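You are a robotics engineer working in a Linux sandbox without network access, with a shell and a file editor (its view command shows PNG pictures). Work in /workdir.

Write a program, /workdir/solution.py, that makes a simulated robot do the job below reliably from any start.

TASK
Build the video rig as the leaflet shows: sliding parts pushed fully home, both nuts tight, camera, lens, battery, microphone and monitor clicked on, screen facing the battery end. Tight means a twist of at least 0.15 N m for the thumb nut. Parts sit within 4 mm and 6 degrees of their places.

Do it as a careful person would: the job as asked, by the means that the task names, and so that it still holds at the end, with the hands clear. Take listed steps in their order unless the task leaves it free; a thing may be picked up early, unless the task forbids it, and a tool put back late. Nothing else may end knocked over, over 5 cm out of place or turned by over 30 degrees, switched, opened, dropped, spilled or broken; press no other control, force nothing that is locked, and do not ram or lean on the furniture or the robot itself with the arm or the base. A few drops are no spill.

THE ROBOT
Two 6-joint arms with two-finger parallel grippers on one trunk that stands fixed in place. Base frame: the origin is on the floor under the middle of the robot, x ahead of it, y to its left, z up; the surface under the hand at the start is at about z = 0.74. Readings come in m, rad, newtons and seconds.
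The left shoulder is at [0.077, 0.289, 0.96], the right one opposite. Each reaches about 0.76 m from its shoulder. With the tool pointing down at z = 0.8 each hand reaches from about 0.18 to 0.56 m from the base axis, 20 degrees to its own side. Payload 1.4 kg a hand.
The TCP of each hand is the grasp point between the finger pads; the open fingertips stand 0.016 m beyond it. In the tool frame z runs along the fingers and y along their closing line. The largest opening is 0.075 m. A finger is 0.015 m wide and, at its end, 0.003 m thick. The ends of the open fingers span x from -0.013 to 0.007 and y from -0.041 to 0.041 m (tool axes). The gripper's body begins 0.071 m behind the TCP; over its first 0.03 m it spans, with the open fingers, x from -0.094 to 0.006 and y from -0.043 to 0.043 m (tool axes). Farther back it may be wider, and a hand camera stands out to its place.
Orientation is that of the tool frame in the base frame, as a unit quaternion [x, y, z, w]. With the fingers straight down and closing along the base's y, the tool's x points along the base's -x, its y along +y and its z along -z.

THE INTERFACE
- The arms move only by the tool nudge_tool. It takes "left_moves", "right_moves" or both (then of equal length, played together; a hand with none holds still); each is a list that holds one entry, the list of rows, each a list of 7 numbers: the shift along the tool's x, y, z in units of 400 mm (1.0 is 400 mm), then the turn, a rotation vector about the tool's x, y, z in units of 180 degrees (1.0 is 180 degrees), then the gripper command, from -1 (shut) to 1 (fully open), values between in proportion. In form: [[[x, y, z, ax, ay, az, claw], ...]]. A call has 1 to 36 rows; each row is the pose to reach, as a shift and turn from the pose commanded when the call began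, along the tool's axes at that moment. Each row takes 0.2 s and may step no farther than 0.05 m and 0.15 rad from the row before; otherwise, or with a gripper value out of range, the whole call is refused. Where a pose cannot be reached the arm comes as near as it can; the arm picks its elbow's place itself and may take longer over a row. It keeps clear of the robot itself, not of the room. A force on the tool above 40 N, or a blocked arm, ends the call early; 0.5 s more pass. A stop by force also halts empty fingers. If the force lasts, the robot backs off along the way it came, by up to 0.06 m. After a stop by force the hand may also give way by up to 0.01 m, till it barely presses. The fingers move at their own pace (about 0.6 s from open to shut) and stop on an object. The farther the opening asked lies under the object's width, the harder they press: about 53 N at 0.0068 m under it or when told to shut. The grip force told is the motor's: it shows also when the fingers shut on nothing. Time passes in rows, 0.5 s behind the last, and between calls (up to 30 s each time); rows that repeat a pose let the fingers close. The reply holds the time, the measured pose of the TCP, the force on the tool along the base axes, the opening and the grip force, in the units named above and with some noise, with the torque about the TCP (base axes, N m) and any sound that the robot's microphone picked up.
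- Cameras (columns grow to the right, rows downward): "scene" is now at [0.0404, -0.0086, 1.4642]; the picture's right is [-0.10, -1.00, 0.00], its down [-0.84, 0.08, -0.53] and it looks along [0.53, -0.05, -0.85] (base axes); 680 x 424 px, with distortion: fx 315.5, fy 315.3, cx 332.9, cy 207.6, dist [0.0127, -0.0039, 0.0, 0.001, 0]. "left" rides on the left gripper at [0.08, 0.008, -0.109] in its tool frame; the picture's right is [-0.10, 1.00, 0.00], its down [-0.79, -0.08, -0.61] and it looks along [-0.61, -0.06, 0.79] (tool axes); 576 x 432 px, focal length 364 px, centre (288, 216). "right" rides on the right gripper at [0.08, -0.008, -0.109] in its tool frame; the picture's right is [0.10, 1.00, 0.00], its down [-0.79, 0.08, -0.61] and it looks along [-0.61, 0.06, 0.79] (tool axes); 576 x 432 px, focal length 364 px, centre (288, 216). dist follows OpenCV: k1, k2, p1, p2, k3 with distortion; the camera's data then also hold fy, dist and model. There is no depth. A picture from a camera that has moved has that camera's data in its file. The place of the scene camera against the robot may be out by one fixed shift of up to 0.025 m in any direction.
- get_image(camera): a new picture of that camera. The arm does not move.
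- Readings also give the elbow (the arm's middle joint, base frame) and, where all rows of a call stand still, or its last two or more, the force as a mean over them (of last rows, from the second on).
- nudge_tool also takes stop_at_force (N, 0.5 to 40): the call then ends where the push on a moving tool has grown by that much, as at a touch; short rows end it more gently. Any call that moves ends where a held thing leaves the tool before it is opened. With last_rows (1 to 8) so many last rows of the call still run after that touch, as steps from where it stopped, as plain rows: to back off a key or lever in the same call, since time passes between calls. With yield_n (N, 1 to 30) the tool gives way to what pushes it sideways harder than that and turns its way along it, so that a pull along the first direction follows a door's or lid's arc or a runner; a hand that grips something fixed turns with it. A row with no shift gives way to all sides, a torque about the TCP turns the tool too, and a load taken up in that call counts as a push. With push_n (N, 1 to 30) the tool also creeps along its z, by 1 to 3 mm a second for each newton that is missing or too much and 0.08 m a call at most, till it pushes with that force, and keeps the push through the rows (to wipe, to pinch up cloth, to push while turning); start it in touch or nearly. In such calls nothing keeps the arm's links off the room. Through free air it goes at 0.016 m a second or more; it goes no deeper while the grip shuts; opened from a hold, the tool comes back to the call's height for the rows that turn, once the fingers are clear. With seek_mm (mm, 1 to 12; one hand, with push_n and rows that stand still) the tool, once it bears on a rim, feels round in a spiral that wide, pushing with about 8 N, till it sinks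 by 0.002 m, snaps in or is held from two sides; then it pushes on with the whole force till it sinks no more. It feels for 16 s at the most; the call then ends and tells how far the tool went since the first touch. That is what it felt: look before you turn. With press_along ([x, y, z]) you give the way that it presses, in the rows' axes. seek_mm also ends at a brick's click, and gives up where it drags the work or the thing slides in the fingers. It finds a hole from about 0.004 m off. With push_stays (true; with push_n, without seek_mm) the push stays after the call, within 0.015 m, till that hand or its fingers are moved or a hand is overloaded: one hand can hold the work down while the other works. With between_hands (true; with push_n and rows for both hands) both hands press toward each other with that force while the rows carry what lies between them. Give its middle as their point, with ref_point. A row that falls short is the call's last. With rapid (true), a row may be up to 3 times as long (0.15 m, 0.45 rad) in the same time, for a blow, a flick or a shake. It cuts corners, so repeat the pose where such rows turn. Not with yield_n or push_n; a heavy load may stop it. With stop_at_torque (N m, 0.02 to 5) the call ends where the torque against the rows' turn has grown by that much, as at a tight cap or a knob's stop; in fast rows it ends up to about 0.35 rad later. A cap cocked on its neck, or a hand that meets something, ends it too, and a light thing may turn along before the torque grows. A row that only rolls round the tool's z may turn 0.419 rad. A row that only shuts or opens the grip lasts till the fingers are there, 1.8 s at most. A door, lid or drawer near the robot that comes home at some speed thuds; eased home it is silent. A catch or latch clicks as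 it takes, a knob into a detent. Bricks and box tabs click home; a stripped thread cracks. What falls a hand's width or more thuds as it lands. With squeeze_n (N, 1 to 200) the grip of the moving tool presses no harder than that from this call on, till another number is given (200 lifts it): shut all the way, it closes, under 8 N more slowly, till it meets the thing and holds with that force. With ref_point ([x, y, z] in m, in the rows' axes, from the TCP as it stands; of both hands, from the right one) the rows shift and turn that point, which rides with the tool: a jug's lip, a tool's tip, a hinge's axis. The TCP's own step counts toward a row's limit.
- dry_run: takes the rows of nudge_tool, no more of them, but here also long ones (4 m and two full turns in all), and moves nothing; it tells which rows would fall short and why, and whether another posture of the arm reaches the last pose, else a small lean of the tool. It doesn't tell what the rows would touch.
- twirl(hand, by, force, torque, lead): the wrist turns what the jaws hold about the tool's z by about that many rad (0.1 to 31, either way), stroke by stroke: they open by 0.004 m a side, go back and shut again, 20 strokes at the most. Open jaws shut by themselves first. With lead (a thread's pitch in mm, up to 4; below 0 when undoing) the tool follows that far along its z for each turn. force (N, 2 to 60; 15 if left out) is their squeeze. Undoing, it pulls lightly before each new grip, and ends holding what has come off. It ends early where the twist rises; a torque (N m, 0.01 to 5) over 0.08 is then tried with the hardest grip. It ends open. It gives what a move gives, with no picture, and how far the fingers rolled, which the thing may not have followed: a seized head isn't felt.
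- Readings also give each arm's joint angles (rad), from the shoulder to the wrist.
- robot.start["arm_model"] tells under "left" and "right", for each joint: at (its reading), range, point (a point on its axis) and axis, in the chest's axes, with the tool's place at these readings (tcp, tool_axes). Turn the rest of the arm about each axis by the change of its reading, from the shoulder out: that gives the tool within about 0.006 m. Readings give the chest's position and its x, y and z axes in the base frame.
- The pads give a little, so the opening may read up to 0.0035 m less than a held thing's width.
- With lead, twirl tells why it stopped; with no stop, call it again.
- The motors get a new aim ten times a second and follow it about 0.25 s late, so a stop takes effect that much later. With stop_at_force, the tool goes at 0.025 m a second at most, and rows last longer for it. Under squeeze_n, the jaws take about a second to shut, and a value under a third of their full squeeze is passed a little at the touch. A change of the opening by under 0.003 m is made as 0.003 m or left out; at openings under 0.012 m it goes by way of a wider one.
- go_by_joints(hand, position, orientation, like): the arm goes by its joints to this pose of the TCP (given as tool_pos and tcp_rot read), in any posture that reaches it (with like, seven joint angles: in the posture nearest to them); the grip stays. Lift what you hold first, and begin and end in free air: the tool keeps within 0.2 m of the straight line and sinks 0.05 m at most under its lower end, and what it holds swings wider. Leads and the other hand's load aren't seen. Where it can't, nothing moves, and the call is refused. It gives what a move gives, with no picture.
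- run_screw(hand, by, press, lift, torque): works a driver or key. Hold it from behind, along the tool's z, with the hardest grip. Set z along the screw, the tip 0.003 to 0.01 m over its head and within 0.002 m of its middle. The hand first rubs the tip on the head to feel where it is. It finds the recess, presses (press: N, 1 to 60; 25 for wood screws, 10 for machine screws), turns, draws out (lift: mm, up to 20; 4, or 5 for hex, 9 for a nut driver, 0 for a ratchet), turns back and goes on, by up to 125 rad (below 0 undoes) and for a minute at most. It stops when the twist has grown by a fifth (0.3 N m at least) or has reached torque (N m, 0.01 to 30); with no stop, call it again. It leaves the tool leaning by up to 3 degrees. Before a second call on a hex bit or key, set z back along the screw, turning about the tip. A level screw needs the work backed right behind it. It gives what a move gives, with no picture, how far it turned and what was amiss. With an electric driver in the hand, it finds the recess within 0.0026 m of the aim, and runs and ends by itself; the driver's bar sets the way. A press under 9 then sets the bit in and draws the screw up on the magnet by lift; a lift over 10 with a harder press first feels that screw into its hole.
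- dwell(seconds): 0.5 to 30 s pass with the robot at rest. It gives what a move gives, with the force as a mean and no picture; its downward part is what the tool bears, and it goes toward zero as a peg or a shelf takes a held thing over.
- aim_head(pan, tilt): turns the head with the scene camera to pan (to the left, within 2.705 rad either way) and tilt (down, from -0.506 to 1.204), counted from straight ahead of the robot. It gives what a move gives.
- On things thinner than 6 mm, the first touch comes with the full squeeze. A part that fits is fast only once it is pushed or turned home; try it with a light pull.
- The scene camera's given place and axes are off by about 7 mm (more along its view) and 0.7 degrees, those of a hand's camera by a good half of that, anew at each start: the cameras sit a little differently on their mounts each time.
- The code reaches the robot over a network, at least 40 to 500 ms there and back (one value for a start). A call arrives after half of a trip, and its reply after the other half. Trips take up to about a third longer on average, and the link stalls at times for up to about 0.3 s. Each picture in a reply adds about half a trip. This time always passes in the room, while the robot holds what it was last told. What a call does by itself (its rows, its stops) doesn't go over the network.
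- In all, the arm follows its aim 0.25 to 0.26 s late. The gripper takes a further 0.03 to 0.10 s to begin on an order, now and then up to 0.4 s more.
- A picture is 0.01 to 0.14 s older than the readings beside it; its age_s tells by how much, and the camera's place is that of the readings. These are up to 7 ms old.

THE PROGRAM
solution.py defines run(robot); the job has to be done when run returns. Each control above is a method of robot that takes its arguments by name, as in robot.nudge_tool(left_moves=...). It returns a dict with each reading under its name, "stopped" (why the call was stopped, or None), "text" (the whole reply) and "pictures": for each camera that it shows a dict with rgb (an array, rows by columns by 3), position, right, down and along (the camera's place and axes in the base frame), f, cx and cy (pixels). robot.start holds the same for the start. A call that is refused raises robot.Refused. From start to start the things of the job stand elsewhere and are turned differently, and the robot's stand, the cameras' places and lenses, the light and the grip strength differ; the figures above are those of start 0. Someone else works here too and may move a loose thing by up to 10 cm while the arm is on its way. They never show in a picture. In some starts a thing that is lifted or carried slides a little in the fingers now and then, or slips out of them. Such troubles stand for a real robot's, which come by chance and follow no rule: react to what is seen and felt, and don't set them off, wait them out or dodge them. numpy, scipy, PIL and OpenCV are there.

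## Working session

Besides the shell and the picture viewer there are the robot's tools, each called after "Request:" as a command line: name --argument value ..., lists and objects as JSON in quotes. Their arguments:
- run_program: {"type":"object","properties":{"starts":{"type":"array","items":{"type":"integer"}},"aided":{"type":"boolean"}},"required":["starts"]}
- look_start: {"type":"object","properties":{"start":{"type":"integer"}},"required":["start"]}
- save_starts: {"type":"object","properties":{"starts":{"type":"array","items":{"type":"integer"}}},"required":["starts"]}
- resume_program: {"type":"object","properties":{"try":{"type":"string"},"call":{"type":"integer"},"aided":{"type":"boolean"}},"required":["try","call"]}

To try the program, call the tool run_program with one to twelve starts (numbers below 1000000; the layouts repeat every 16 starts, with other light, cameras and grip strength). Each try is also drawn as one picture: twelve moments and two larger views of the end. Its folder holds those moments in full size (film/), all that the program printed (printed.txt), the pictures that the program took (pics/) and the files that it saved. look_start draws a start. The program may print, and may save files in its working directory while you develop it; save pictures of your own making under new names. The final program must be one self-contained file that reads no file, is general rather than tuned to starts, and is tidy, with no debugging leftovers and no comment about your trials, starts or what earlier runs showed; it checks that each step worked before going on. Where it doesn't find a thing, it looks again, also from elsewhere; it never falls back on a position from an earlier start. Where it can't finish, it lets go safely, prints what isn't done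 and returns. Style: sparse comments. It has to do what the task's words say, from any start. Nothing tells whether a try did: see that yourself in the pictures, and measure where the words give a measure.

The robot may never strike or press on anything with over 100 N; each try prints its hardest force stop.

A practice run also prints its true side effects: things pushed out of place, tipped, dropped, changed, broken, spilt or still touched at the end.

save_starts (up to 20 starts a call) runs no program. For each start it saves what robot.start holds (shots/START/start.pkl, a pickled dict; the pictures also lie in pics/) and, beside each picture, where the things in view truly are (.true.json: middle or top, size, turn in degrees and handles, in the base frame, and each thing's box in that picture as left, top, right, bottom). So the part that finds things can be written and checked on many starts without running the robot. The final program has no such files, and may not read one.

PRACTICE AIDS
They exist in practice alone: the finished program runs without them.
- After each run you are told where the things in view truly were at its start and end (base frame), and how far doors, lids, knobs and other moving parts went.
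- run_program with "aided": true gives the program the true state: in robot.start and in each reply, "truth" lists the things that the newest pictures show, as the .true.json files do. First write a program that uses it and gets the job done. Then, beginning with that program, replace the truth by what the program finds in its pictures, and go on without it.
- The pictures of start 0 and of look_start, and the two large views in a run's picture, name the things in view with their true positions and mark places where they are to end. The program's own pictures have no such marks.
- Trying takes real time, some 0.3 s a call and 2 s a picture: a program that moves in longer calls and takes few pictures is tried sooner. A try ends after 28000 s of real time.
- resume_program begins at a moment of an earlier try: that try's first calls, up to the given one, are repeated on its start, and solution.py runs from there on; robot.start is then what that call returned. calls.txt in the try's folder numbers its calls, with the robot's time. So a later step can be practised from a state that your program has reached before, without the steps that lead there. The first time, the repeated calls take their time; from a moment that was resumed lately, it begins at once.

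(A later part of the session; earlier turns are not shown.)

Request:
run_program --starts '[132,133,134,135,136,137,138,139,140,141]'

```text
start 132: the program ran to its end; ended at 2543 s after 1020 calls; force stops 0; side effects: none; picture: runs/059_start132/film.png
truly, at the start (base frame, m): rig base middle [0.379, 0.08, 0.769], turned -85.0 degrees; support rod middle [0.238, 0.434, 0.759], turned 155.0 degrees; support rod middle [0.284, 0.413, 0.759], turned 155.0 degrees; focus unit middle [0.463, 0.334, 0.774], turned 43.0 degrees; matte box middle [0.241, 0.656, 0.794], turned -69.0 degrees; filter frame middle [0.507, 0.586, 0.795], turned -81.0 degrees; top plate middle [0.557, -0.323, 0.749], turned 98.0 degrees; box camera middle [0.292, -0.359, 0.769], turned -19.0 degrees; camera lens middle [0.236, 0.152, 0.77], turned 151.0 degrees; rig battery middle [0.409, -0.087, 0.756], turned 19.0 degrees; thumb nut middle [0.271, -0.077, 0.748], turned 29.0 degrees; thumb nut middle [0.23, 0.034, 0.748], turned -156.0 degrees; camera microphone middle [0.284, -0.245, 0.755], turned 0.0 degrees; camera monitor middle [0.644, -0.128, 0.752], turned -172.0 degrees; rod rest middle [0.261, 0.424, 0.749], turned -115.0 degrees; leaflet middle [0.706, 0.186, 0.873], turned -91.0 degrees
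truly, at the end (base frame, m): rig base middle [0.382, -0.018, 0.769], turned -90.0 degrees; support rod middle [0.352, 0.095, 0.771], turned -92.0 degrees; support rod middle [0.412, 0.095, 0.771], turned -92.0 degrees; focus unit middle [0.368, 0.074, 0.792], turned -90.0 degrees; matte box middle [0.382, 0.155, 0.811], turned -90.0 degrees; filter frame middle [0.383, 0.144, 0.837], turned -90.0 degrees; top plate middle [0.382, 0.015, 0.866], turned -89.0 degrees; box camera middle [0.382, 0.015, 0.831], turned -90.0 degrees; camera lens middle [0.383, 0.093, 0.827], turned 0.0 degrees; rig battery middle [0.382, -0.06, 0.817], turned 90.0 degrees; camera microphone middle [0.381, 0.092, 0.891], turned -90.0 degrees; camera monitor middle [0.383, -0.053, 0.9], turned -90.0 degrees; rod rest middle [0.261, 0.424, 0.749], turned -115.0 degrees; filter rest middle [0.507, 0.586, 0.755], turned -81.0 degrees; lens rest middle [0.237, 0.156, 0.746], turned -119.0 degrees
The rig is built.

start 133: the program ran to its end; ended at 2770 s after 1104 calls; force stops 0; side effects: none; picture: runs/059_start133/film.png
truly, at the start (base frame, m): rig base middle [0.452, -0.047, 0.769], turned -98.0 degrees; support rod middle [0.33, 0.286, 0.759], turned -175.0 degrees; support rod middle [0.38, 0.29, 0.759], turned -175.0 degrees; focus unit middle [0.614, -0.04, 0.774], turned -49.0 degrees; matte box middle [0.517, 0.169, 0.794], turned 141.0 degrees; filter frame middle [0.427, 0.459, 0.795], turned -101.0 degrees; top plate middle [0.478, -0.315, 0.749], turned 59.0 degrees; box camera middle [0.332, -0.302, 0.769], turned 97.0 degrees; camera lens middle [0.354, 0.11, 0.77], turned 175.0 degrees; rig battery middle [0.398, -0.456, 0.756], turned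 158.0 degrees; thumb nut middle [0.608, 0.058, 0.748], turned 12.0 degrees; thumb nut middle [0.321, -0.442, 0.748], turned 114.0 degrees; camera microphone middle [0.638, -0.281, 0.755], turned -120.0 degrees; camera monitor middle [0.553, -0.49, 0.752], turned 40.0 degrees; rod rest middle [0.355, 0.288, 0.749], turned -85.0 degrees; filter rest middle [0.427, 0.459, 0.755], turned -101.0 degrees
truly, at the end (base frame, m): rig base middle [0.423, -0.107, 0.769], turned -67.0 degrees; support rod middle [0.352, -0.015, 0.771], turned -65.0 degrees; support rod middle [0.408, 0.008, 0.771], turned -65.0 degrees; focus unit middle [0.375, -0.029, 0.792], turned -67.0 degrees; matte box middle [0.357, 0.052, 0.811], turned -67.0 degrees; filter frame middle [0.361, 0.041, 0.837], turned 113.0 degrees; top plate middle [0.411, -0.077, 0.866], turned -68.0 degrees; box camera middle [0.411, -0.077, 0.831], turned -68.0 degrees; camera lens middle [0.381, -0.005, 0.827], turned -158.0 degrees; rig battery middle [0.44, -0.146, 0.817], turned 113.0 degrees; camera microphone middle [0.381, -0.006, 0.891], turned -68.0 degrees; camera monitor middle [0.436, -0.14, 0.9], turned -68.0 degrees; filter rest middle [0.427, 0.458, 0.755], turned -101.0 degrees; rod rest middle [0.354, 0.288, 0.749], turned -85.0 degrees
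Trying again: the right arm cannot reach.
The monitor has slid in the fingers.
The rig is built.

start 134: the program ran to its end; ended at 2773 s after 1214 calls; force stops 0; side effects: none; picture: runs/059_start134/film.png
truly, at the start (base frame, m): rig base middle [0.377, 0.14, 0.769], turned 98.0 degrees; support rod middle [0.223, 0.465, 0.759], turned 160.0 degrees; support rod middle [0.27, 0.448, 0.759], turned 160.0 degrees; focus unit middle [0.523, 0.233, 0.774], turned 2.0 degrees; matte box middle [0.475, 0.621, 0.794], turned 55.0 degrees; filter frame middle [0.41, 0.38, 0.795], turned -115.0 degrees; top plate middle [0.339, -0.379, 0.749], turned 67.0 degrees; box camera middle [0.404, -0.166, 0.769], turned 154.0 degrees; camera lens middle [0.219, 0.195, 0.77], turned 160.0 degrees; rig battery middle [0.422, -0.024, 0.756], turned -48.0 degrees; thumb nut middle [0.197, -0.075, 0.748], turned -171.0 degrees; thumb nut middle [0.255, -0.031, 0.748], turned 100.0 degrees; camera microphone middle [0.534, -0.282, 0.755], turned 99.0 degrees; camera monitor middle [0.233, -0.281, 0.752], turned 25.0 degrees; rod rest middle [0.247, 0.457, 0.749], turned -110.0 degrees; filter rest middle [0.41, 0.38, 0.755], turned -115.0 degrees
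truly, at the end (base frame, m): rig base middle [0.328, -0.002, 0.769], turned -102.0 degrees; support rod middle [0.38, 0.102, 0.771], turned -104.0 degrees; support rod middle [0.321, 0.114, 0.771], turned -101.0 degrees; focus unit middle [0.332, 0.09, 0.792], turned -102.0 degrees; matte box middle [0.363, 0.167, 0.811], turned -102.0 degrees; filter frame middle [0.361, 0.155, 0.837], turned -102.0 degrees; top plate middle [0.334, 0.029, 0.866], turned -104.0 degrees; box camera middle [0.334, 0.029, 0.831], turned -102.0 degrees; camera lens middle [0.35, 0.106, 0.827], turned 168.0 degrees; rig battery middle [0.319, -0.044, 0.817], turned 78.0 degrees; thumb nut middle [0.329, 0.005, 0.874], turned 154.0 degrees; thumb nut middle [0.339, 0.054, 0.874], turned 88.0 degrees; camera microphone middle [0.352, 0.104, 0.891], turned -103.0 degrees; camera monitor middle [0.318, -0.037, 0.9], turned -103.0 degrees; rod rest middle [0.246, 0.457, 0.749], turned -110.0 degrees; filter rest middle [0.41, 0.38, 0.755], turned -115.0 degrees
The focus has slid in the fingers.
Trying again: the right arm stopped in row 7 (right hand): the held thing left the tool; the commanded pose is now the measured one.
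The camera has fallen.
The monitor has slid in the fingers.
The rig is built.

start 135: the program ran to its end; ended at 2525 s after 1041 calls; force stops 0; side effects: none; picture: runs/059_start135/film.png
truly, at the start (base frame, m): rig base middle [0.388, -0.017, 0.769], turned 18.0 degrees; support rod middle [0.328, 0.334, 0.759], turned -172.0 degrees; support rod middle [0.377, 0.341, 0.759], turned -172.0 degrees; focus unit middle [0.662, 0.322, 0.774], turned -146.0 degrees; matte box middle [0.526, 0.291, 0.794], turned -15.0 degrees; filter frame middle [0.516, 0.465, 0.795], turned -60.0 degrees; top plate middle [0.545, -0.201, 0.749], turned -19.0 degrees; box camera middle [0.38, -0.215, 0.769], turned 171.0 degrees; camera lens middle [0.409, 0.153, 0.77], turned -160.0 degrees; rig battery middle [0.438, -0.337, 0.756], turned -171.0 degrees; thumb nut middle [0.611, -0.091, 0.748], turned 102.0 degrees; thumb nut middle [0.527, 0.147, 0.748], turned -92.0 degrees; camera microphone middle [0.623, 0.027, 0.755], turned 108.0 degrees; camera monitor middle [0.541, -0.417, 0.752], turned -116.0 degrees; rod rest middle [0.353, 0.338, 0.749], turned -82.0 degrees; filter rest middle [0.516, 0.465, 0.755], turned -60.0 degrees
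truly, at the end (base frame, m): rig base middle [0.385, 0.006, 0.769], turned -60.0 degrees; support rod middle [0.353, 0.119, 0.771], turned -63.0 degrees; support rod middle [0.301, 0.088, 0.771], turned -63.0 degrees; focus unit middle [0.326, 0.078, 0.792], turned -60.0 degrees; matte box middle [0.297, 0.155, 0.811], turned -60.0 degrees; filter frame middle [0.302, 0.146, 0.837], turned -60.0 degrees; top plate middle [0.369, 0.034, 0.866], turned -61.0 degrees; box camera middle [0.368, 0.034, 0.831], turned -60.0 degrees; camera lens middle [0.329, 0.102, 0.827], turned -150.0 degrees; rig battery middle [0.406, -0.031, 0.817], turned 120.0 degrees; thumb nut middle [0.381, 0.012, 0.874], turned 107.0 degrees; thumb nut middle [0.356, 0.056, 0.874], turned 120.0 degrees; camera microphone middle [0.633, 0.029, 0.755], turned 107.0 degrees; camera monitor middle [0.541, -0.417, 0.752], turned -116.0 degrees; rod rest middle [0.353, 0.338, 0.749], turned -82.0 degrees; filter rest middle [0.516, 0.465, 0.755], turned -60.0 degrees
The focus has slid in the fingers.
The camera has slid in the fingers.
Trying again: the left arm stopped in row 5 (left hand): the held thing left the tool; the commanded pose is now the measured one.
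The mic has fallen.
Trying again: the left arm stopped in row 5 (left hand): the held thing left the tool; the commanded pose is now the measured one.
The mic has fallen.
Trying again: there is no way to take the mic.
Trying again: there is no way to take the mic.
Trying again: there is no way to take the mic.
Trying again: there is no way to take the mic.
Trying again: there is no way to take the mic.
Trying again: there is no way to take the mic.
Trying again: there is no way to take the mic.
Trying again: there is no way to take the mic.
Trying again: there is no way to take the mic.
Trying again: there is no way to take the mic.
Stopped: there is no way to take the mic.
Not done: mic, monitor

start 136: the program ran to its end; ended at 3106 s after 1350 calls; force stops 0; side effects: none; picture: runs/059_start136/film.png
truly, at the start (base frame, m): rig base middle [0.452, 0.09, 0.769], turned 0.0 degrees; support rod middle [0.252, 0.33, 0.759], turned -173.0 degrees; support rod middle [0.302, 0.336, 0.759], turned -173.0 degrees; focus unit middle [0.421, -0.07, 0.774], turned 110.0 degrees; matte box middle [0.384, 0.302, 0.794], turned -156.0 degrees; filter frame middle [0.52, 0.449, 0.795], turned -88.0 degrees; top plate middle [0.413, -0.281, 0.749], turned -108.0 degrees; box camera middle [0.567, -0.247, 0.769], turned 165.0 degrees; camera lens middle [0.316, 0.04, 0.77], turned -167.0 degrees; rig battery middle [0.299, -0.186, 0.756], turned -150.0 degrees; thumb nut middle [0.338, 0.169, 0.748], turned 118.0 degrees; thumb nut middle [0.257, 0.155, 0.748], turned 108.0 degrees; camera microphone middle [0.557, -0.093, 0.755], turned -68.0 degrees; camera monitor middle [0.349, -0.489, 0.752], turned -109.0 degrees; rod rest middle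 [0.277, 0.333, 0.749], turned -83.0 degrees; filter rest middle [0.52, 0.449, 0.755], turned -88.0 degrees
truly, at the end (base frame, m): rig base middle [0.446, -0.056, 0.769], turned -43.0 degrees; support rod middle [0.384, 0.043, 0.771], turned -43.0 degrees; support rod middle [0.343, -0.001, 0.771], turned -45.0 degrees; focus unit middle [0.369, -0.004, 0.792], turned -43.0 degrees; matte box middle [0.32, 0.062, 0.811], turned -44.0 degrees; filter frame middle [0.328, 0.055, 0.837], turned 136.0 degrees; top plate middle [0.421, -0.034, 0.866], turned -43.0 degrees; box camera middle [0.422, -0.033, 0.831], turned -43.0 degrees; camera lens middle [0.365, 0.02, 0.827], turned -133.0 degrees; rig battery middle [0.477, -0.085, 0.817], turned 137.0 degrees; thumb nut middle [0.44, -0.051, 0.874], turned -44.0 degrees; camera microphone middle [0.365, 0.02, 0.891], turned -43.0 degrees; camera monitor middle [0.471, -0.08, 0.9], turned -44.0 degrees; rod rest middle [0.278, 0.333, 0.749], turned -84.0 degrees; filter rest middle [0.52, 0.449, 0.755], turned -88.0 degrees
Trying again: the nut is not where it was.
Trying again: the nut is not where it was.
The rig is built.

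start 137: the program ran to its end; ended at 2525 s after 1055 calls; force stops 0; side effects: none; picture: runs/059_start137/film.png
truly, at the start (base frame, m): rig base middle [0.409, -0.037, 0.769], turned -111.0 degrees; support rod middle [0.309, 0.387, 0.759], turned -160.0 degrees; support rod middle [0.356, 0.404, 0.759], turned -160.0 degrees; focus unit middle [0.492, 0.134, 0.774], turned 129.0 degrees; matte box middle [0.699, 0.367, 0.794], turned -152.0 degrees; filter frame middle [0.453, 0.334, 0.795], turned -80.0 degrees; top plate middle [0.501, -0.251, 0.749], turned 178.0 degrees; box camera middle [0.274, -0.262, 0.769], turned 60.0 degrees; camera lens middle [0.365, 0.131, 0.77], turned 173.0 degrees; rig battery middle [0.516, -0.419, 0.756], turned -120.0 degrees; thumb nut middle [0.358, 0.239, 0.748], turned 160.0 degrees; thumb nut middle [0.586, -0.191, 0.748], turned 83.0 degrees; camera microphone middle [0.578, -0.041, 0.755], turned -100.0 degrees; camera monitor middle [0.408, -0.374, 0.752], turned 21.0 degrees; rod rest middle [0.332, 0.395, 0.749], turned -70.0 degrees; filter rest middle [0.453, 0.334, 0.755], turned -80.0 degrees
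truly, at the end (base frame, m): rig base middle [0.398, -0.082, 0.769], turned -120.0 degrees; support rod middle [0.427, 0.03, 0.771], turned -114.0 degrees; support rod middle [0.479, 0.001, 0.771], turned -121.0 degrees; focus unit middle [0.43, 0.004, 0.792], turned -120.0 degrees; matte box middle [0.483, 0.068, 0.811], turned -120.0 degrees; filter frame middle [0.477, 0.058, 0.837], turned -120.0 degrees; top plate middle [0.414, -0.054, 0.866], turned -120.0 degrees; box camera middle [0.414, -0.054, 0.831], turned -120.0 degrees; camera lens middle [0.452, 0.014, 0.827], turned 150.0 degrees; rig battery middle [0.377, -0.119, 0.817], turned 60.0 degrees; camera microphone middle [0.452, 0.013, 0.891], turned -120.0 degrees; camera monitor middle [0.38, -0.113, 0.9], turned -119.0 degrees; rod rest middle [0.33, 0.394, 0.749], turned -70.0 degrees; filter rest middle [0.453, 0.334, 0.755], turned -80.0 degrees
The lens has slid in the fingers.
Trying again: the grip on the matte failed.
The battery has slid in the fingers.
The filter has slid in the fingers.
The monitor has slid in the fingers.
The rig is built.

start 138: the program ran to its end; ended at 2947 s after 1160 calls; force stops 0; side effects: none; picture: runs/059_start138/film.png
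truly, at the start (base frame, m): rig base middle [0.377, -0.079, 0.769], turned 19.0 degrees; support rod middle [0.355, 0.291, 0.759], turned -179.0 degrees; support rod middle [0.405, 0.291, 0.759], turned -179.0 degrees; focus unit middle [0.592, 0.191, 0.774], turned -177.0 degrees; matte box middle [0.509, 0.29, 0.794], turned 5.0 degrees; filter frame middle [0.437, 0.467, 0.795], turned -76.0 degrees; top plate middle [0.311, -0.283, 0.749], turned 68.0 degrees; box camera middle [0.5, -0.244, 0.769], turned 96.0 degrees; camera lens middle [0.392, 0.119, 0.77], turned 175.0 degrees; rig battery middle [0.577, -0.388, 0.756], turned 61.0 degrees; thumb nut middle [0.58, 0.069, 0.748], turned 98.0 degrees; thumb nut middle [0.596, 0.016, 0.748], turned 120.0 degrees; camera microphone middle [0.59, -0.157, 0.755], turned -94.0 degrees; camera monitor middle [0.341, -0.475, 0.752], turned 138.0 degrees; rod rest middle [0.38, 0.291, 0.749], turned -89.0 degrees; filter rest middle [0.437, 0.467, 0.755], turned -76.0 degrees
truly, at the end (base frame, m): rig base middle [0.332, -0.124, 0.769], turned -69.0 degrees; support rod middle [0.319, -0.008, 0.771], turned -76.0 degrees; support rod middle [0.263, -0.03, 0.771], turned -74.0 degrees; focus unit middle [0.285, -0.044, 0.792], turned -69.0 degrees; matte box middle [0.269, 0.037, 0.811], turned -69.0 degrees; filter frame middle [0.274, 0.027, 0.837], turned 111.0 degrees; top plate middle [0.32, -0.093, 0.866], turned -70.0 degrees; box camera middle [0.32, -0.094, 0.831], turned -69.0 degrees; camera lens middle [0.292, -0.021, 0.827], turned -159.0 degrees; rig battery middle [0.347, -0.163, 0.817], turned -69.0 degrees; thumb nut middle [0.311, -0.07, 0.874], turned 31.0 degrees; thumb nut middle [0.329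, -0.117, 0.874], turned 48.0 degrees; camera microphone middle [0.293, -0.02, 0.891], turned -70.0 degrees; camera monitor middle [0.343, -0.157, 0.9], turned -70.0 degrees; filter rest middle [0.437, 0.467, 0.755], turned -77.0 degrees; rod rest middle [0.38, 0.291, 0.749], turned -89.0 degrees
The camera has slid in the fingers.
The battery has slid in the fingers.
The rig is built.

start 139: the program ran to its end; ended at 2896 s after 1199 calls; force stops 0; side effects: none; picture: runs/059_start139/film.png
truly, at the start (base frame, m): rig base middle [0.3, -0.111, 0.769], turned 76.0 degrees; support rod middle [0.221, 0.311, 0.759], turned 169.0 degrees; support rod middle [0.27, 0.302, 0.759], turned 169.0 degrees; focus unit middle [0.481, 0.134, 0.774], turned 103.0 degrees; matte box middle [0.645, 0.269, 0.794], turned 164.0 degrees; filter frame middle [0.506, 0.434, 0.795], turned -58.0 degrees; top plate middle [0.449, -0.464, 0.749], turned 157.0 degrees; box camera middle [0.25, -0.27, 0.784], turned -90.0 degrees; rig battery middle [0.452, -0.313, 0.756], turned 66.0 degrees; thumb nut middle [0.388, 0.024, 0.748], turned -110.0 degrees; camera microphone middle [0.49, -0.115, 0.755], turned 94.0 degrees; camera monitor middle [0.255, -0.397, 0.752], turned 34.0 degrees; rod rest middle [0.245, 0.306, 0.749], turned -101.0 degrees; filter rest middle [0.506, 0.434, 0.755], turned -58.0 degrees
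truly, at the end (base frame, m): rig base middle [0.346, -0.085, 0.769], turned -122.0 degrees; support rod middle [0.43, -0.004, 0.771], turned -123.0 degrees; support rod middle [0.379, 0.027, 0.771], turned -122.0 degrees; focus unit middle [0.381, 0.0, 0.792], turned -122.0 degrees; matte box middle [0.436, 0.062, 0.811], turned -122.0 degrees; filter frame middle [0.429, 0.053, 0.837], turned -122.0 degrees; top plate middle [0.363, -0.057, 0.866], turned -122.0 degrees; box camera middle [0.363, -0.057, 0.831], turned -121.0 degrees; camera lens middle [0.403, 0.01, 0.827], turned 148.0 degrees; rig battery middle [0.323, -0.121, 0.817], turned -122.0 degrees; camera microphone middle [0.404, 0.009, 0.891], turned -122.0 degrees; camera monitor middle [0.327, -0.115, 0.9], turned -122.0 degrees; rod rest middle [0.246, 0.307, 0.749], turned -101.0 degrees; filter rest middle [0.506, 0.435, 0.755], turned -58.0 degrees
Trying again: the grip on the matte failed.
Trying again: the nut is not where it was.
Trying again: the nut is not where it was.
Trying again: the nut is not where it was.
Trying again: the nut is not where it was.
The rig is built.

start 140: the program ran to its end; ended at 2641 s after 1090 calls; force stops 0; side effects: none; picture: runs/059_start140/film.png
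truly, at the start (base frame, m): rig base middle [0.492, -0.105, 0.769], turned -45.0 degrees; support rod middle [0.25, 0.216, 0.759], turned -174.0 degrees; support rod middle [0.3, 0.221, 0.759], turned -174.0 degrees; focus unit middle [0.435, 0.245, 0.774], turned -144.0 degrees; matte box middle [0.418, 0.092, 0.794], turned 165.0 degrees; filter frame middle [0.47, 0.384, 0.795], turned -66.0 degrees; top plate middle [0.519, -0.282, 0.749], turned 8.0 degrees; box camera middle [0.357, -0.334, 0.769], turned 99.0 degrees; camera lens middle [0.291, -0.031, 0.77], turned 154.0 degrees; rig battery middle [0.323, -0.477, 0.756], turned 174.0 degrees; thumb nut middle [0.25, -0.173, 0.748], turned -13.0 degrees; thumb nut middle [0.41, -0.449, 0.748], turned -156.0 degrees; camera microphone middle [0.538, -0.534, 0.755], turned 44.0 degrees; camera monitor middle [0.49, -0.385, 0.752], turned -111.0 degrees; lens rest middle [0.294, -0.028, 0.746], turned -115.0 degrees; rod rest middle [0.275, 0.218, 0.749], turned -84.0 degrees
truly, at the end (base frame, m): rig base middle [0.401, -0.087, 0.769], turned -102.0 degrees; support rod middle [0.453, 0.017, 0.771], turned -104.0 degrees; support rod middle [0.395, 0.029, 0.771], turned -101.0 degrees; focus unit middle [0.406, 0.005, 0.792], turned -102.0 degrees; matte box middle [0.436, 0.082, 0.811], turned -102.0 degrees; filter frame middle [0.433, 0.069, 0.837], turned -102.0 degrees; top plate middle [0.408, -0.055, 0.866], turned -103.0 degrees; box camera middle [0.408, -0.055, 0.831], turned -102.0 degrees; camera lens middle [0.424, 0.021, 0.827], turned 168.0 degrees; rig battery middle [0.393, -0.129, 0.817], turned 78.0 degrees; thumb nut middle [0.413, -0.031, 0.874], turned 9.0 degrees; thumb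 nut middle [0.403, -0.08, 0.874], turned 173.0 degrees; camera microphone middle [0.425, 0.02, 0.891], turned -102.0 degrees; camera monitor middle [0.393, -0.122, 0.9], turned -103.0 degrees; filter rest middle [0.47, 0.384, 0.755], turned -66.0 degrees; rod rest middle [0.276, 0.219, 0.749], turned -85.0 degrees
The filter has slid in the fingers.
The filter has slid in the fingers.
The rig is built.

start 141: the program ran to its end; ended at 2849 s after 1149 calls; force stops 0; side effects: none; picture: runs/059_start141/film.png
truly, at the start (base frame, m): rig base middle [0.43, 0.081, 0.769], turned 23.0 degrees; support rod middle [0.296, 0.298, 0.759], turned -178.0 degrees; support rod middle [0.346, 0.3, 0.759], turned -178.0 degrees; focus unit middle [0.473, 0.343, 0.774], turned -115.0 degrees; matte box middle [0.599, 0.439, 0.794], turned -32.0 degrees; filter frame middle [0.429, 0.461, 0.795], turned -95.0 degrees; top plate middle [0.52, -0.275, 0.749], turned -1.0 degrees; box camera middle [0.273, -0.41, 0.769], turned 175.0 degrees; camera lens middle [0.273, 0.137, 0.77], turned 171.0 degrees; rig battery middle [0.382, -0.366, 0.756], turned 173.0 degrees; thumb nut middle [0.561, 0.044, 0.748], turned -102.0 degrees; camera microphone middle [0.584, -0.085, 0.755], turned 117.0 degrees; camera monitor middle [0.624, -0.416, 0.752], turned -173.0 degrees; lens rest middle [0.275, 0.14, 0.746], turned -99.0 degrees; rod rest middle [0.321, 0.299, 0.749], turned -88.0 degrees; filter rest middle [0.429, 0.461, 0.755], turned -95.0 degrees
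truly, at the end (base frame, m): rig base middle [0.363, -0.079, 0.769], turned -98.0 degrees; support rod middle [0.408, 0.029, 0.771], turned -100.0 degrees; support rod middle [0.349, 0.037, 0.771], turned -100.0 degrees; focus unit middle [0.361, 0.013, 0.792], turned -98.0 degrees; matte box middle [0.387, 0.092, 0.811], turned -98.0 degrees; filter frame middle [0.385, 0.081, 0.837], turned -98.0 degrees; top plate middle [0.367, -0.047, 0.866], turned -98.0 degrees; box camera middle [0.368, -0.047, 0.831], turned -98.0 degrees; camera lens middle [0.379, 0.031, 0.827], turned 172.0 degrees; rig battery middle [0.357, -0.121, 0.817], turned -98.0 degrees; camera microphone middle [0.378, 0.029, 0.891], turned -99.0 degrees; camera monitor middle [0.357, -0.114, 0.9], turned -98.0 degrees; filter rest middle [0.429, 0.46, 0.755], turned -95.0 degrees; rod rest middle [0.321, 0.299, 0.749], turned -88.0 degrees
Trying again: the right arm stopped in row 5 (right hand): the held thing left the tool; the commanded pose is now the measured one.
The plate has fallen.
The monitor has slid in the fingers.
The rig is built.
```

View /workdir/runs/059_start135/film.png

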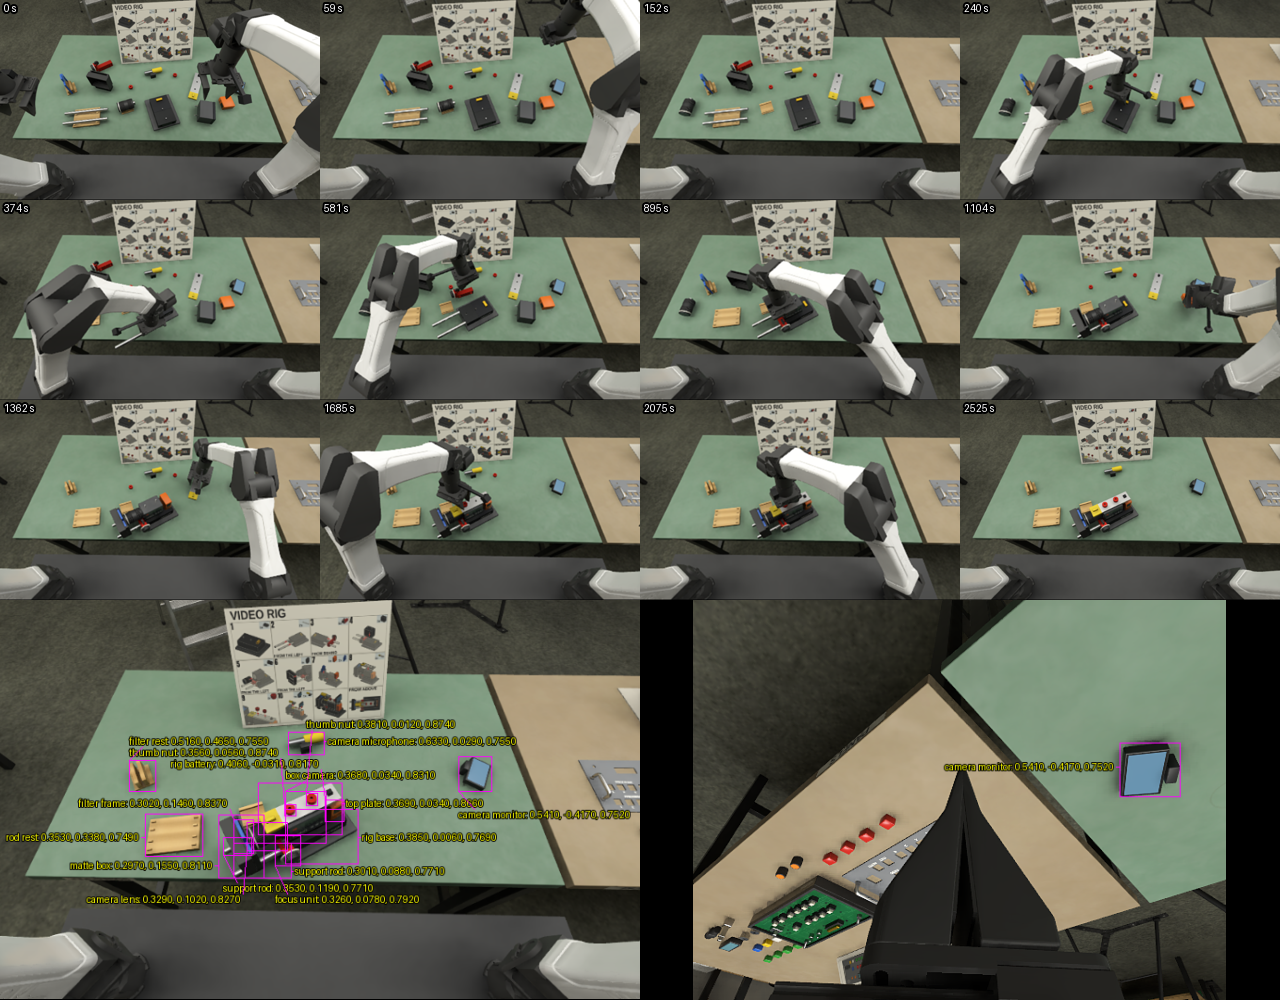

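```bash
cd /workdir/runs/059_start135 && ls; ls pics | tail -40; tail -90 calls.txt | cut -c1-200; cat /workdir/dev/trace.py
```

```text
calls.txt
film
film.png
pics
printed.txt
solution.py
704_right.json
704_right.png
709_right.json
709_right.png
726_right.json
726_right.png
730_left.json
730_left.png
739_left.json
739_left.png
741_left.json
741_left.png
746_left.json
746_left.png
767_left.json
767_left.png
850_left.json
850_left.png
855_right.json
855_right.png
860_right.json
860_right.png
862_right.json
862_right.png
869_right.json
869_right.png
872_right.json
872_right.png
877_right.json
877_right.png
879_right.json
879_right.png
884_right.json
884_right.png
904_right.json
904_right.png
986_right.json
986_right.png
993_left.json
993_left.png
952 2265.7 s nudge_tool
953 2266.7 s nudge_tool
954 2268.5 s nudge_tool
955 2269.8 s nudge_tool
956 2271.2 s nudge_tool
957 2272.2 s go_by_joints
958 2278.1 s nudge_tool
959 2282.6 s nudge_tool
960 2282.7 s get_image
961 2287.4 s nudge_tool
962 2287.6 s get_image
963 2293.1 s nudge_tool
964 2293.3 s get_image
965 2301.5 s nudge_tool
966 2307.3 s nudge_tool
967 2312.0 s nudge_tool
968 2312.1 s get_image
969 2316.3 s nudge_tool
970 2316.5 s get_image
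971 2323.3 s nudge_tool
972 2324.4 s nudge_tool
973 2324.6 s get_image
974 2332.4 s nudge_tool
975 2339.6 s nudge_tool
976 2339.8 s get_image
977 2342.1 s nudge_tool
978 2342.2 s get_image
979 2347.4 s nudge_tool
980 2347.5 s get_image
981 2355.2 s nudge_tool
982 2357.6 s nudge_tool
983 2357.7 s get_image
984 2364.9 s nudge_tool
985 2365.0 s get_image
986 2368.6 s nudge_tool
987 2368.8 s get_image
988 2375.9 s nudge_tool
989 2380.1 s nudge_tool
990 2380.2 s get_image
991 2385.0 s nudge_tool
992 2385.2 s get_image
993 2388.0 s nudge_tool
994 2388.1 s get_image
995 2395.4 s nudge_tool
996 2397.6 s nudge_tool
997 2397.7 s get_image
998 2401.8 s nudge_tool
999 2401.9 s get_image
1000 2404.8 s nudge_tool
1001 2405.0 s get_image
1002 2412.1 s nudge_tool
1003 2415.6 s nudge_tool
1004 2415.8 s get_image
1005 2420.1 s nudge_tool
1006 2420.3 s get_image
1007 2426.8 s nudge_tool
1008 2427.0 s get_image
1009 2434.1 s nudge_tool
1010 2440.4 s nudge_tool
1011 2441.5 s nudge_tool
1012 2446.8 s nudge_tool
1013 2446.9 s get_image
1014 2449.9 s nudge_tool
1015 2450.0 s get_image
1016 2454.6 s nudge_tool
1017 2454.7 s get_image
1018 2462.0 s nudge_tool
1019 2465.4 s nudge_tool
1020 2465.5 s get_image
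1021 2468.5 s nudge_tool
1022 2468.6 s get_image
1023 2471.7 s nudge_tool
1024 2471.9 s get_image
1025 2478.7 s nudge_tool
1026 2481.9 s nudge_tool
1027 2482.0 s get_image
1028 2485.3 s nudge_tool
1029 2485.5 s get_image
1030 2490.4 s nudge_tool
1031 2490.6 s get_image
1032 2497.5 s nudge_tool
1033 2502.1 s nudge_tool
1034 2502.2 s get_image
1035 2505.6 s nudge_tool
1036 2505.7 s get_image
1037 2510.7 s nudge_tool
1038 2510.8 s get_image
1039 2517.7 s nudge_tool
1040 2523.7 s nudge_tool
1041 2524.8 s nudge_tool
# trace.py RUN lo hi : tool poses of the pictures
import sys; sys.path.insert(0,'/workdir/dev')
from pic import pics
from kin import *
import json, explore, data
P=pics(sys.argv[1]); np.set_printoptions(precision=0,suppress=True,linewidth=170)
for c in sorted(P):
    f=P[c]; side='left' if 'left' in f else 'right'
    p=json.load(open(f[:-3]+'json')); T=data.campose(p)@inv(explore.CAM[side]); q=ik_all(side,T)
    if int(sys.argv[2])<=c<=int(sys.argv[3]): print(c,side[0],','.join(f'{x*1000:.0f}' for x in T[:3,3]),f'{float(slack(q)):.2f}',end=' | ')
print()
```

```bash
cd /workdir/dev && wc -l *.py | grep -E "skills|plan|grasps|job|build|ground|world|motion|arm" ; cat skills.py
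```

```text
   250 arm.py
   212 build.py
   183 grasps.py
   163 ground.py
   319 job.py
   172 motion.py
   233 plan.py
    37 plantest.py
   233 skills.py
   351 world.py
from plan import *

WEIGHT = dict(rod=1.7, focus=1.7, camera=5.7, lens=2.3, matte=2.2, battery=2.0, filter=0.7, plate=2.5, nut=0.3, mic=1.6,
              monitor=2.0)


def spiral(width):
    r = width * np.sqrt(np.linspace(0, 1, int(width / 0.0003)))
    return np.column_stack([r * np.cos(2400 * r), r * np.sin(2400 * r), 0 * r])


class Handler(Planner):
    """Picks things up and puts them down."""

    def away(self, arm, T, way, load=None):
        """A tool pose moved along the way until the hand and its load are clear of everything."""
        bodies, best, most = self.bodies(arm.held), shift(*0.03 * way) @ T, -np.inf
        for distance in (0.035, 0.045, 0.06, 0.075, 0.09, 0.11):
            M = shift(*distance * way) @ T
            M = arm.eased(M) if load is None else M
            q, room = arm.solve(M)
            if room < 0:
                break
            free = min(self.clearance(arm, q, bodies, opening, load) for opening in (None, 0.004))
            if free > 0.011:
                return M
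            if free + 0.03 * distance > most:
                best, most = M, free + 0.03 * distance
        return best

    def inspect(self, arm, thing):
        """Where a lying thing is as this hand sees it."""
        match = self.match(arm.view(), thing, 0.005, 0.08)
        if match.quality < 0.45:
            match = max(match, self.match(match.view, thing, 0.012, 0.2), key=lambda m: m.quality)
        dbg('  see', thing.name, f'{match.quality:.2f} {match.shown:.2f}', twist_between(thing.M, match.place) * 1000, [round(float(preference(match.view, thing.model, match.M, turned(thing.model, match.M, R), self.bodies(thing, view=match.view))), 3) for R in TWINS.get(thing.name, [])]); match.quality < 0.5 and shot(match.view, [(thing.model, match.M)] + self.bodies(thing, view=match.view))
        if match.score * match.colours < 0.32 or match.quality < 0.24 or match.shown < 0.2:
            raise Missing(thing)
        R = self.best_twin(thing, [match], 0.048 if thing.name == 'battery' else 0.02)
        if R is not None:
            self.lay(thing, turned(thing.model, match.place, R))
            raise Trouble(f'the {thing.name} lies the other way round')
        if gap(match.place, thing.M)[0] > 0.008:
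            self.lay(thing, match.place)
        thing.carrier.add(match)
        adjust(self.arms, self.spots)
        for other in self.things:
            if other.loose and other is not thing and not other.trusted and self.gone(other, [match.view]):
                raise Missing(other)
        return match.place

    def check_hold(self, arm, view):
        """Measures how the held thing sits in the fingers. Only a clearly different and better fit counts as a slip."""
        thing, A, others = arm.held, adjoint(inv(arm.seat)), self.bodies(arm.held, view=view)
        leeways = ((1, 12), (3, 30), (7, 30)) if thing.name == 'nut' else ((1, 12), (3, 70), (7, 250))
        tight, *loose = (Match(view, thing.model, inv(arm.mount) @ arm.seat,
                               A @ np.diag(np.array([slide, 0.6, slide, 8, turn, 8]) / 1000) ** 2 @ A.T, others)
                         for slide, turn in leeways)
        best = max(loose, key=lambda m: m.score * m.colours)
        dbg('  hold', thing.name, *(f'{m.score:.2f}/{m.colours:.2f}' for m in (tight, *loose)), tight.n, twist_between(inv(arm.seat), inv(arm.mount @ tight.M)) * 1000); tight.score < 0.5 and shot(view, [(thing.model, tight.M)])
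        thing.offset = arm.mount @ tight.M
        if best.score * best.colours > tight.score * tight.colours + 0.05:
            if np.percentile(np.abs(best.edges.offsets(tight.M)[0] - best.edges.offsets(best.M)[0]), 95) > 2.5:
                dbg('  SLIP', twist_between(inv(arm.seat), inv(arm.mount @ best.M)) * 1000); shot(view, [(thing.model, best.M)])
                print(f'The {thing.name} has slid in the fingers.')
                thing.offset = arm.seat = arm.mount @ best.M

    def take_hold(self, arm, thing, grasp):
        """Shuts the fingers on a thing that lies, and returns its pose as this hand saw it."""
        arm.opening, arm.grasp, arm.in_step, T = grasp.opening, grasp, False, thing.M @ grasp.entry
        back = inv(T) @ self.away(arm, T, -T[:3, 2])
        self.travel(arm, T @ back, True)
        for _ in range(3):
            T = self.inspect(arm, thing) @ grasp.entry
            distance, angle = gap(arm.tool, arm.eased(T @ back))
            arm.slide(arm.eased(T @ back), shake=distance > 0.006 or angle > 0.06)
            if distance < 0.006 and angle < 0.06:
                break
        if grasp.opening - grasp.width < 0.008:
            # With so little room, the fingertips are lined up right before the thing.
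            points = apply(inv(grasp.entry), thing.model.skin)
            before = shift(z=points[np.abs(points[:, 0]) < 0.012, 2].min() - 0.021)
            arm.settle(T @ before)
            T = self.inspect(arm, thing) @ grasp.entry
            arm.settle(T @ before, 0.0006, 0.016 * Z)
            arm.slide(T @ before @ shift(z=0.014), 0.003, True)
        arm.settle(T)
        if gap(arm.tool, T)[0] > 0.008:
            raise Trouble(f'the hand does not get to the {thing.name}')
        off = (inv(T) @ arm.tool)[:3, 3]
        arm.grip(0)
        dbg('  grip', thing.name, round(arm.width * 1000, 1), grasp.width * 1000, off * 1000)
        if not -0.005 < arm.width - grasp.width < 0.003:
            if grasp.skewed and arm.width > grasp.width:
                T = self.draw_nearer(arm, thing, T)
            self.let_go(arm, grasp.opening)
            arm.slide(arm.eased(T @ back))
            raise Trouble(f'the grip on the {thing.name} failed')
        arm.seat = inv(grasp.G @ shift(off[0], 0, off[2]))
        return T @ inv(grasp.entry)

    def draw_nearer(self, arm, thing, T):
        """Draws a thing that is wedged askew in the fingers toward the arm, and returns the new tool pose."""
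        toward = root(arm.side) - thing.centre
        for way in sorted(((M - thing.M)[:3, 3] for M, _ in self.towings(thing)), key=lambda way: -way @ toward):
            if way @ toward > 0 and self.in_the_way(arm, thing, shift(*way) @ T, arm.grasp) == []:
                self.lay(thing, shift(*way) @ thing.M)
                arm.slide(shift(*way) @ T, 0.005, True)
                dbg('  drawn', way * 1000, arm.width * 1000, twist_between(arm.goal, arm.tool) * 1000)
                break
        return arm.goal

    def pick(self, arm, thing, grasp):
        T, swivels = self.take_hold(arm, thing, grasp) @ grasp.entry, grasp.skewed and thing.name == 'filter'
        if swivels:
            arm.seat = arm.seat @ grasp.G @ inv(grasp.entry)
        arm.held, arm.origins, thing.cramped = thing, [thing.M] * isinstance(thing.carrier, Spot), False
        self.lift(arm, T)
        if swivels:
            self.swivel(arm)

    def lift(self, arm, T):
        thing = arm.held
        thing.ride(arm, arm.seat)
        arm.load = WEIGHT[thing.name], apply(thing.offset, thing.model.centre)
        arm.slide(self.away(arm, T, Z, skin_balls(thing.model, thing.offset)), 0.01, True)
        arm.glance = arm.view()
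        self.check_hold(arm, arm.glance)

    def swivel(self, arm):
        """Stands the filter on the table between the loosened fingers, and tilts the hand around it."""
        thing, G = arm.held, arm.grasp.G
        self.set_on(arm, self.best_place(arm, self.placements(thing, outline([]), [np.eye(4)]), G))
        T = thing.M @ G
        try:
            arm.lean(arm.tool, 0 * Z, 0 * Z, 3)
            arm.grip(0.013)
            arm.slide(T, 0.004, True)
            arm.correct(0.0015)
        finally:
            x, _, z, _, tilt, _ = twist_between(T, arm.tool)
            dbg('  swivel', twist_between(T, arm.tool) * 1000)
            arm.seat = thing.offset = inv(G @ pose(ry(tilt), (x, 0, z)))
            arm.grip(0)
        if abs(arm.width - arm.grasp.width) > 0.003:
            raise Trouble('the grip on the filter failed')
        self.lift(arm, T)

    def let_go(self, arm, opening):
        arm.held = arm.load = None
        with contextlib.suppress(Trouble):
            arm.lean(arm.tool, 0 * Z, 0 * Z, 3)
        arm.grip(opening, squeeze_n=200)

    def best_place(self, arm, places, *grips):
        """The cheapest of these places for the held thing that leaves the hand room, also in other grips."""
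        T = np.array([[M @ G for G in (inv(arm.held.offset), *grips)] for M, _ in places])
        hand = hand_shape(arm.side, round(1000 * arm.grasp.opening))
        costs = np.array([cost + strain(arm, P).max() + 300 * max(-table_distance(placed(P[0], hand)), 0)
                          for P, (_, cost) in zip(T, places)])
        for k in np.argsort(costs + 0.3 * RNG.random(len(costs)))[:np.isfinite(costs).sum()]:
            if all(self.in_the_way(arm, arm.held, P, arm.grasp) == [] for P in T[k]):
                return places[k][0]
        raise Trouble(f'there is no place for the {arm.held.name}')

    def set_on(self, arm, M):
        """Lowers the held thing into this pose until it bears there."""
        thing = arm.held
        thing.visited.append(M)
        self.travel(arm, self.away(arm, M @ inv(thing.offset), Z, skin_balls(thing.model, thing.offset)), True)
        self.check_hold(arm, arm.view())
        T = M @ inv(thing.offset)
        arm.slide(shift(z=(arm.goal - T)[2, 3]) @ T)
        arm.slide(shift(z=0.003) @ T, 0.01, True)
        centre = apply(thing.offset, thing.model.centre)
        arm.lean(T, -(3 + WEIGHT[thing.name]) * Z, centre, 4, 0.5)
        if (thing.M - M)[2, 3] > 0.012 and thing.name == 'filter':
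            arm.lean(arm.tool, -3 * Z, centre, 3, 0.5, [shift(*p) @ arm.tool for p in spiral(0.008)])
            arm.lean(T, -4 * Z, centre, 8, 0.5)
        dbg('  down', twist_between(M, thing.M) * 1000)
        if (thing.M - M)[2, 3] > 0.012:
            arm.origins = []
            raise Trouble(f'the {thing.name} does not get down')

    def put_down(self, arm, M):
        thing = arm.held
        self.set_on(arm, M)
        self.lay(thing, shift(z=(M - thing.M)[2, 3]) @ thing.M)
        self.let_go(arm, arm.grasp.opening)
        arm.slide(self.away(arm, arm.tool, -arm.tool[:3, 2]), 0.01)
        self.inspect(arm, thing)

    def tow(self, arm, thing, grasp, M):
        way = (M - thing.M)[:3, 3]
        self.take_hold(arm, thing, grasp)
        try:
            arm.slide(shift(*way) @ arm.goal, 0.005, True)
        finally:
            self.lay(thing, arm.tool @ arm.seat)
            self.let_go(arm, grasp.opening)
        arm.slide(self.away(arm, arm.tool, -arm.tool[:3, 2]), 0.01)
        self.inspect(arm, thing)

    def carry_out(self, leg, finish=None):
        """Picks the leg's thing up, and puts it down or hands it to finish."""
        dbg(leg.thing.name, leg.arm.side, round(leg.cost, 1), leg.place is not None and leg.place[:3, 3] * 1000, round(np.degrees(np.arccos(-(leg.thing.M @ leg.grasp.G)[2, 2].round(6)))))
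        leg.thing.failed.append((leg.arm.side, leg.grasp.G.tobytes()))
        if leg.grasp.tows:
            self.tow(leg.arm, leg.thing, leg.grasp, leg.place)
        else:
            self.pick(leg.arm, leg.thing, leg.grasp)
            finish(leg.arm) if leg.place is None else self.put_down(leg.arm, leg.place)
        leg.thing.failed.pop()

    def set_free(self, arm):
        """After a trouble: gets the hand into free air, and puts down what it still holds."""
        thing = arm.held
        if thing:
            with contextlib.suppress(Trouble):
                arm.send([arm.aim] * 3)
            if arm.width < max(arm.grasp.width - 0.008, 0.003):
                dbg('  LOST', thing.name, thing.centre * 1000, arm.width)
                print(f'The {thing.name} has fallen.')
                self.lay(thing, thing.M)
                arm.held, arm.load, thing.astray = None, None, True
        load = skin_balls(thing.model, thing.offset) if arm.held else None
        arm.goal = arm.tool
        with contextlib.suppress(Trouble):
            arm.slide(self.away(arm, arm.tool, Z if arm.held else unit(Z - arm.tool[:3, 2]), load), 0.01)
        if arm.held:
            self.check_hold(arm, arm.view())
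            places = [(M, 0) for M in arm.origins] + self.placements(thing, outline(lanes(self.site)))
            self.put_down(arm, self.best_place(arm, places))
```

```bash
cd /workdir/runs/059_start135 && ls pics | grep png | wc -l; ls pics | grep png | sort -n | tail -60 | tr '\n' ' '; sed -n 880,952p calls.txt | awk '{printf "%s %s %s; ", $1,$2,$4}'
```

```text
168
692_left.png 696_right.png 702_right.png 704_right.png 709_right.png 726_right.png 730_left.png 739_left.png 741_left.png 746_left.png 767_left.png 850_left.png 855_right.png 860_right.png 862_right.png 869_right.png 872_right.png 877_right.png 879_right.png 884_right.png 904_right.png 986_right.png 993_left.png 1006_right.png 1008_right.png 1011_right.png 1015_left.png 1025_right.png 1027_right.png 1029_right.png 1034_left.png 1036_left.png 1039_left.png 1042_left.png 1044_left.png 1046_left.png 1049_left.png 1051_left.png 1053_left.png 1056_left.png 1058_left.png 1060_left.png 1063_left.png 1065_left.png 1067_left.png 1070_left.png 1072_left.png 1074_left.png 1080_right.png 1082_right.png 1084_right.png 1087_right.png 1089_right.png 1091_right.png 1094_right.png 1096_right.png 1098_right.png 1101_right.png 1103_right.png 1105_right.png 880 2042.0 nudge_tool; 881 2044.1 nudge_tool; 882 2051.2 nudge_tool; 883 2052.2 nudge_tool; 884 2058.5 nudge_tool; 885 2060.1 nudge_tool; 886 2066.0 nudge_tool; 887 2067.1 nudge_tool; 888 2073.3 nudge_tool; 889 2074.9 nudge_tool; 890 2083.2 nudge_tool; 891 2084.3 nudge_tool; 892 2090.5 nudge_tool; 893 2092.2 nudge_tool; 894 2098.8 nudge_tool; 895 2099.9 nudge_tool; 896 2106.1 nudge_tool; 897 2107.8 nudge_tool; 898 2115.7 nudge_tool; 899 2116.8 nudge_tool; 900 2123.0 nudge_tool; 901 2124.7 nudge_tool; 902 2131.8 nudge_tool; 903 2132.8 nudge_tool; 904 2139.1 nudge_tool;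 905 2140.7 nudge_tool; 906 2147.4 nudge_tool; 907 2148.5 nudge_tool; 908 2154.7 nudge_tool; 909 2156.6 nudge_tool; 910 2162.1 nudge_tool; 911 2163.1 nudge_tool; 912 2167.4 nudge_tool; 913 2168.4 nudge_tool; 914 2170.4 nudge_tool; 915 2171.5 nudge_tool; 916 2174.3 nudge_tool; 917 2175.4 nudge_tool; 918 2177.0 nudge_tool; 919 2178.3 nudge_tool; 920 2179.3 nudge_tool; 921 2180.8 nudge_tool; 922 2180.9 get_image; 923 2182.5 go_by_joints; 924 2189.0 nudge_tool; 925 2190.2 nudge_tool; 926 2191.1 go_by_joints; 927 2198.4 nudge_tool; 928 2198.5 get_image; 929 2199.7 nudge_tool; 930 2202.9 nudge_tool; 931 2205.2 nudge_tool; 932 2207.4 nudge_tool; 933 2209.7 nudge_tool; 934 2210.8 nudge_tool; 935 2212.6 nudge_tool; 936 2213.8 nudge_tool; 937 2215.2 nudge_tool; 938 2216.2 go_by_joints; 939 2222.1 nudge_tool; 940 2226.4 nudge_tool; 941 2226.6 get_image; 942 2231.7 nudge_tool; 943 2231.9 get_image; 944 2239.3 nudge_tool; 945 2240.7 nudge_tool; 946 2240.8 get_image; 947 2253.1 nudge_tool; 948 2253.9 go_by_joints; 949 2261.2 nudge_tool; 950 2261.3 get_image; 951 2262.4 nudge_tool; 952 2265.7 nudge_tool; 
```

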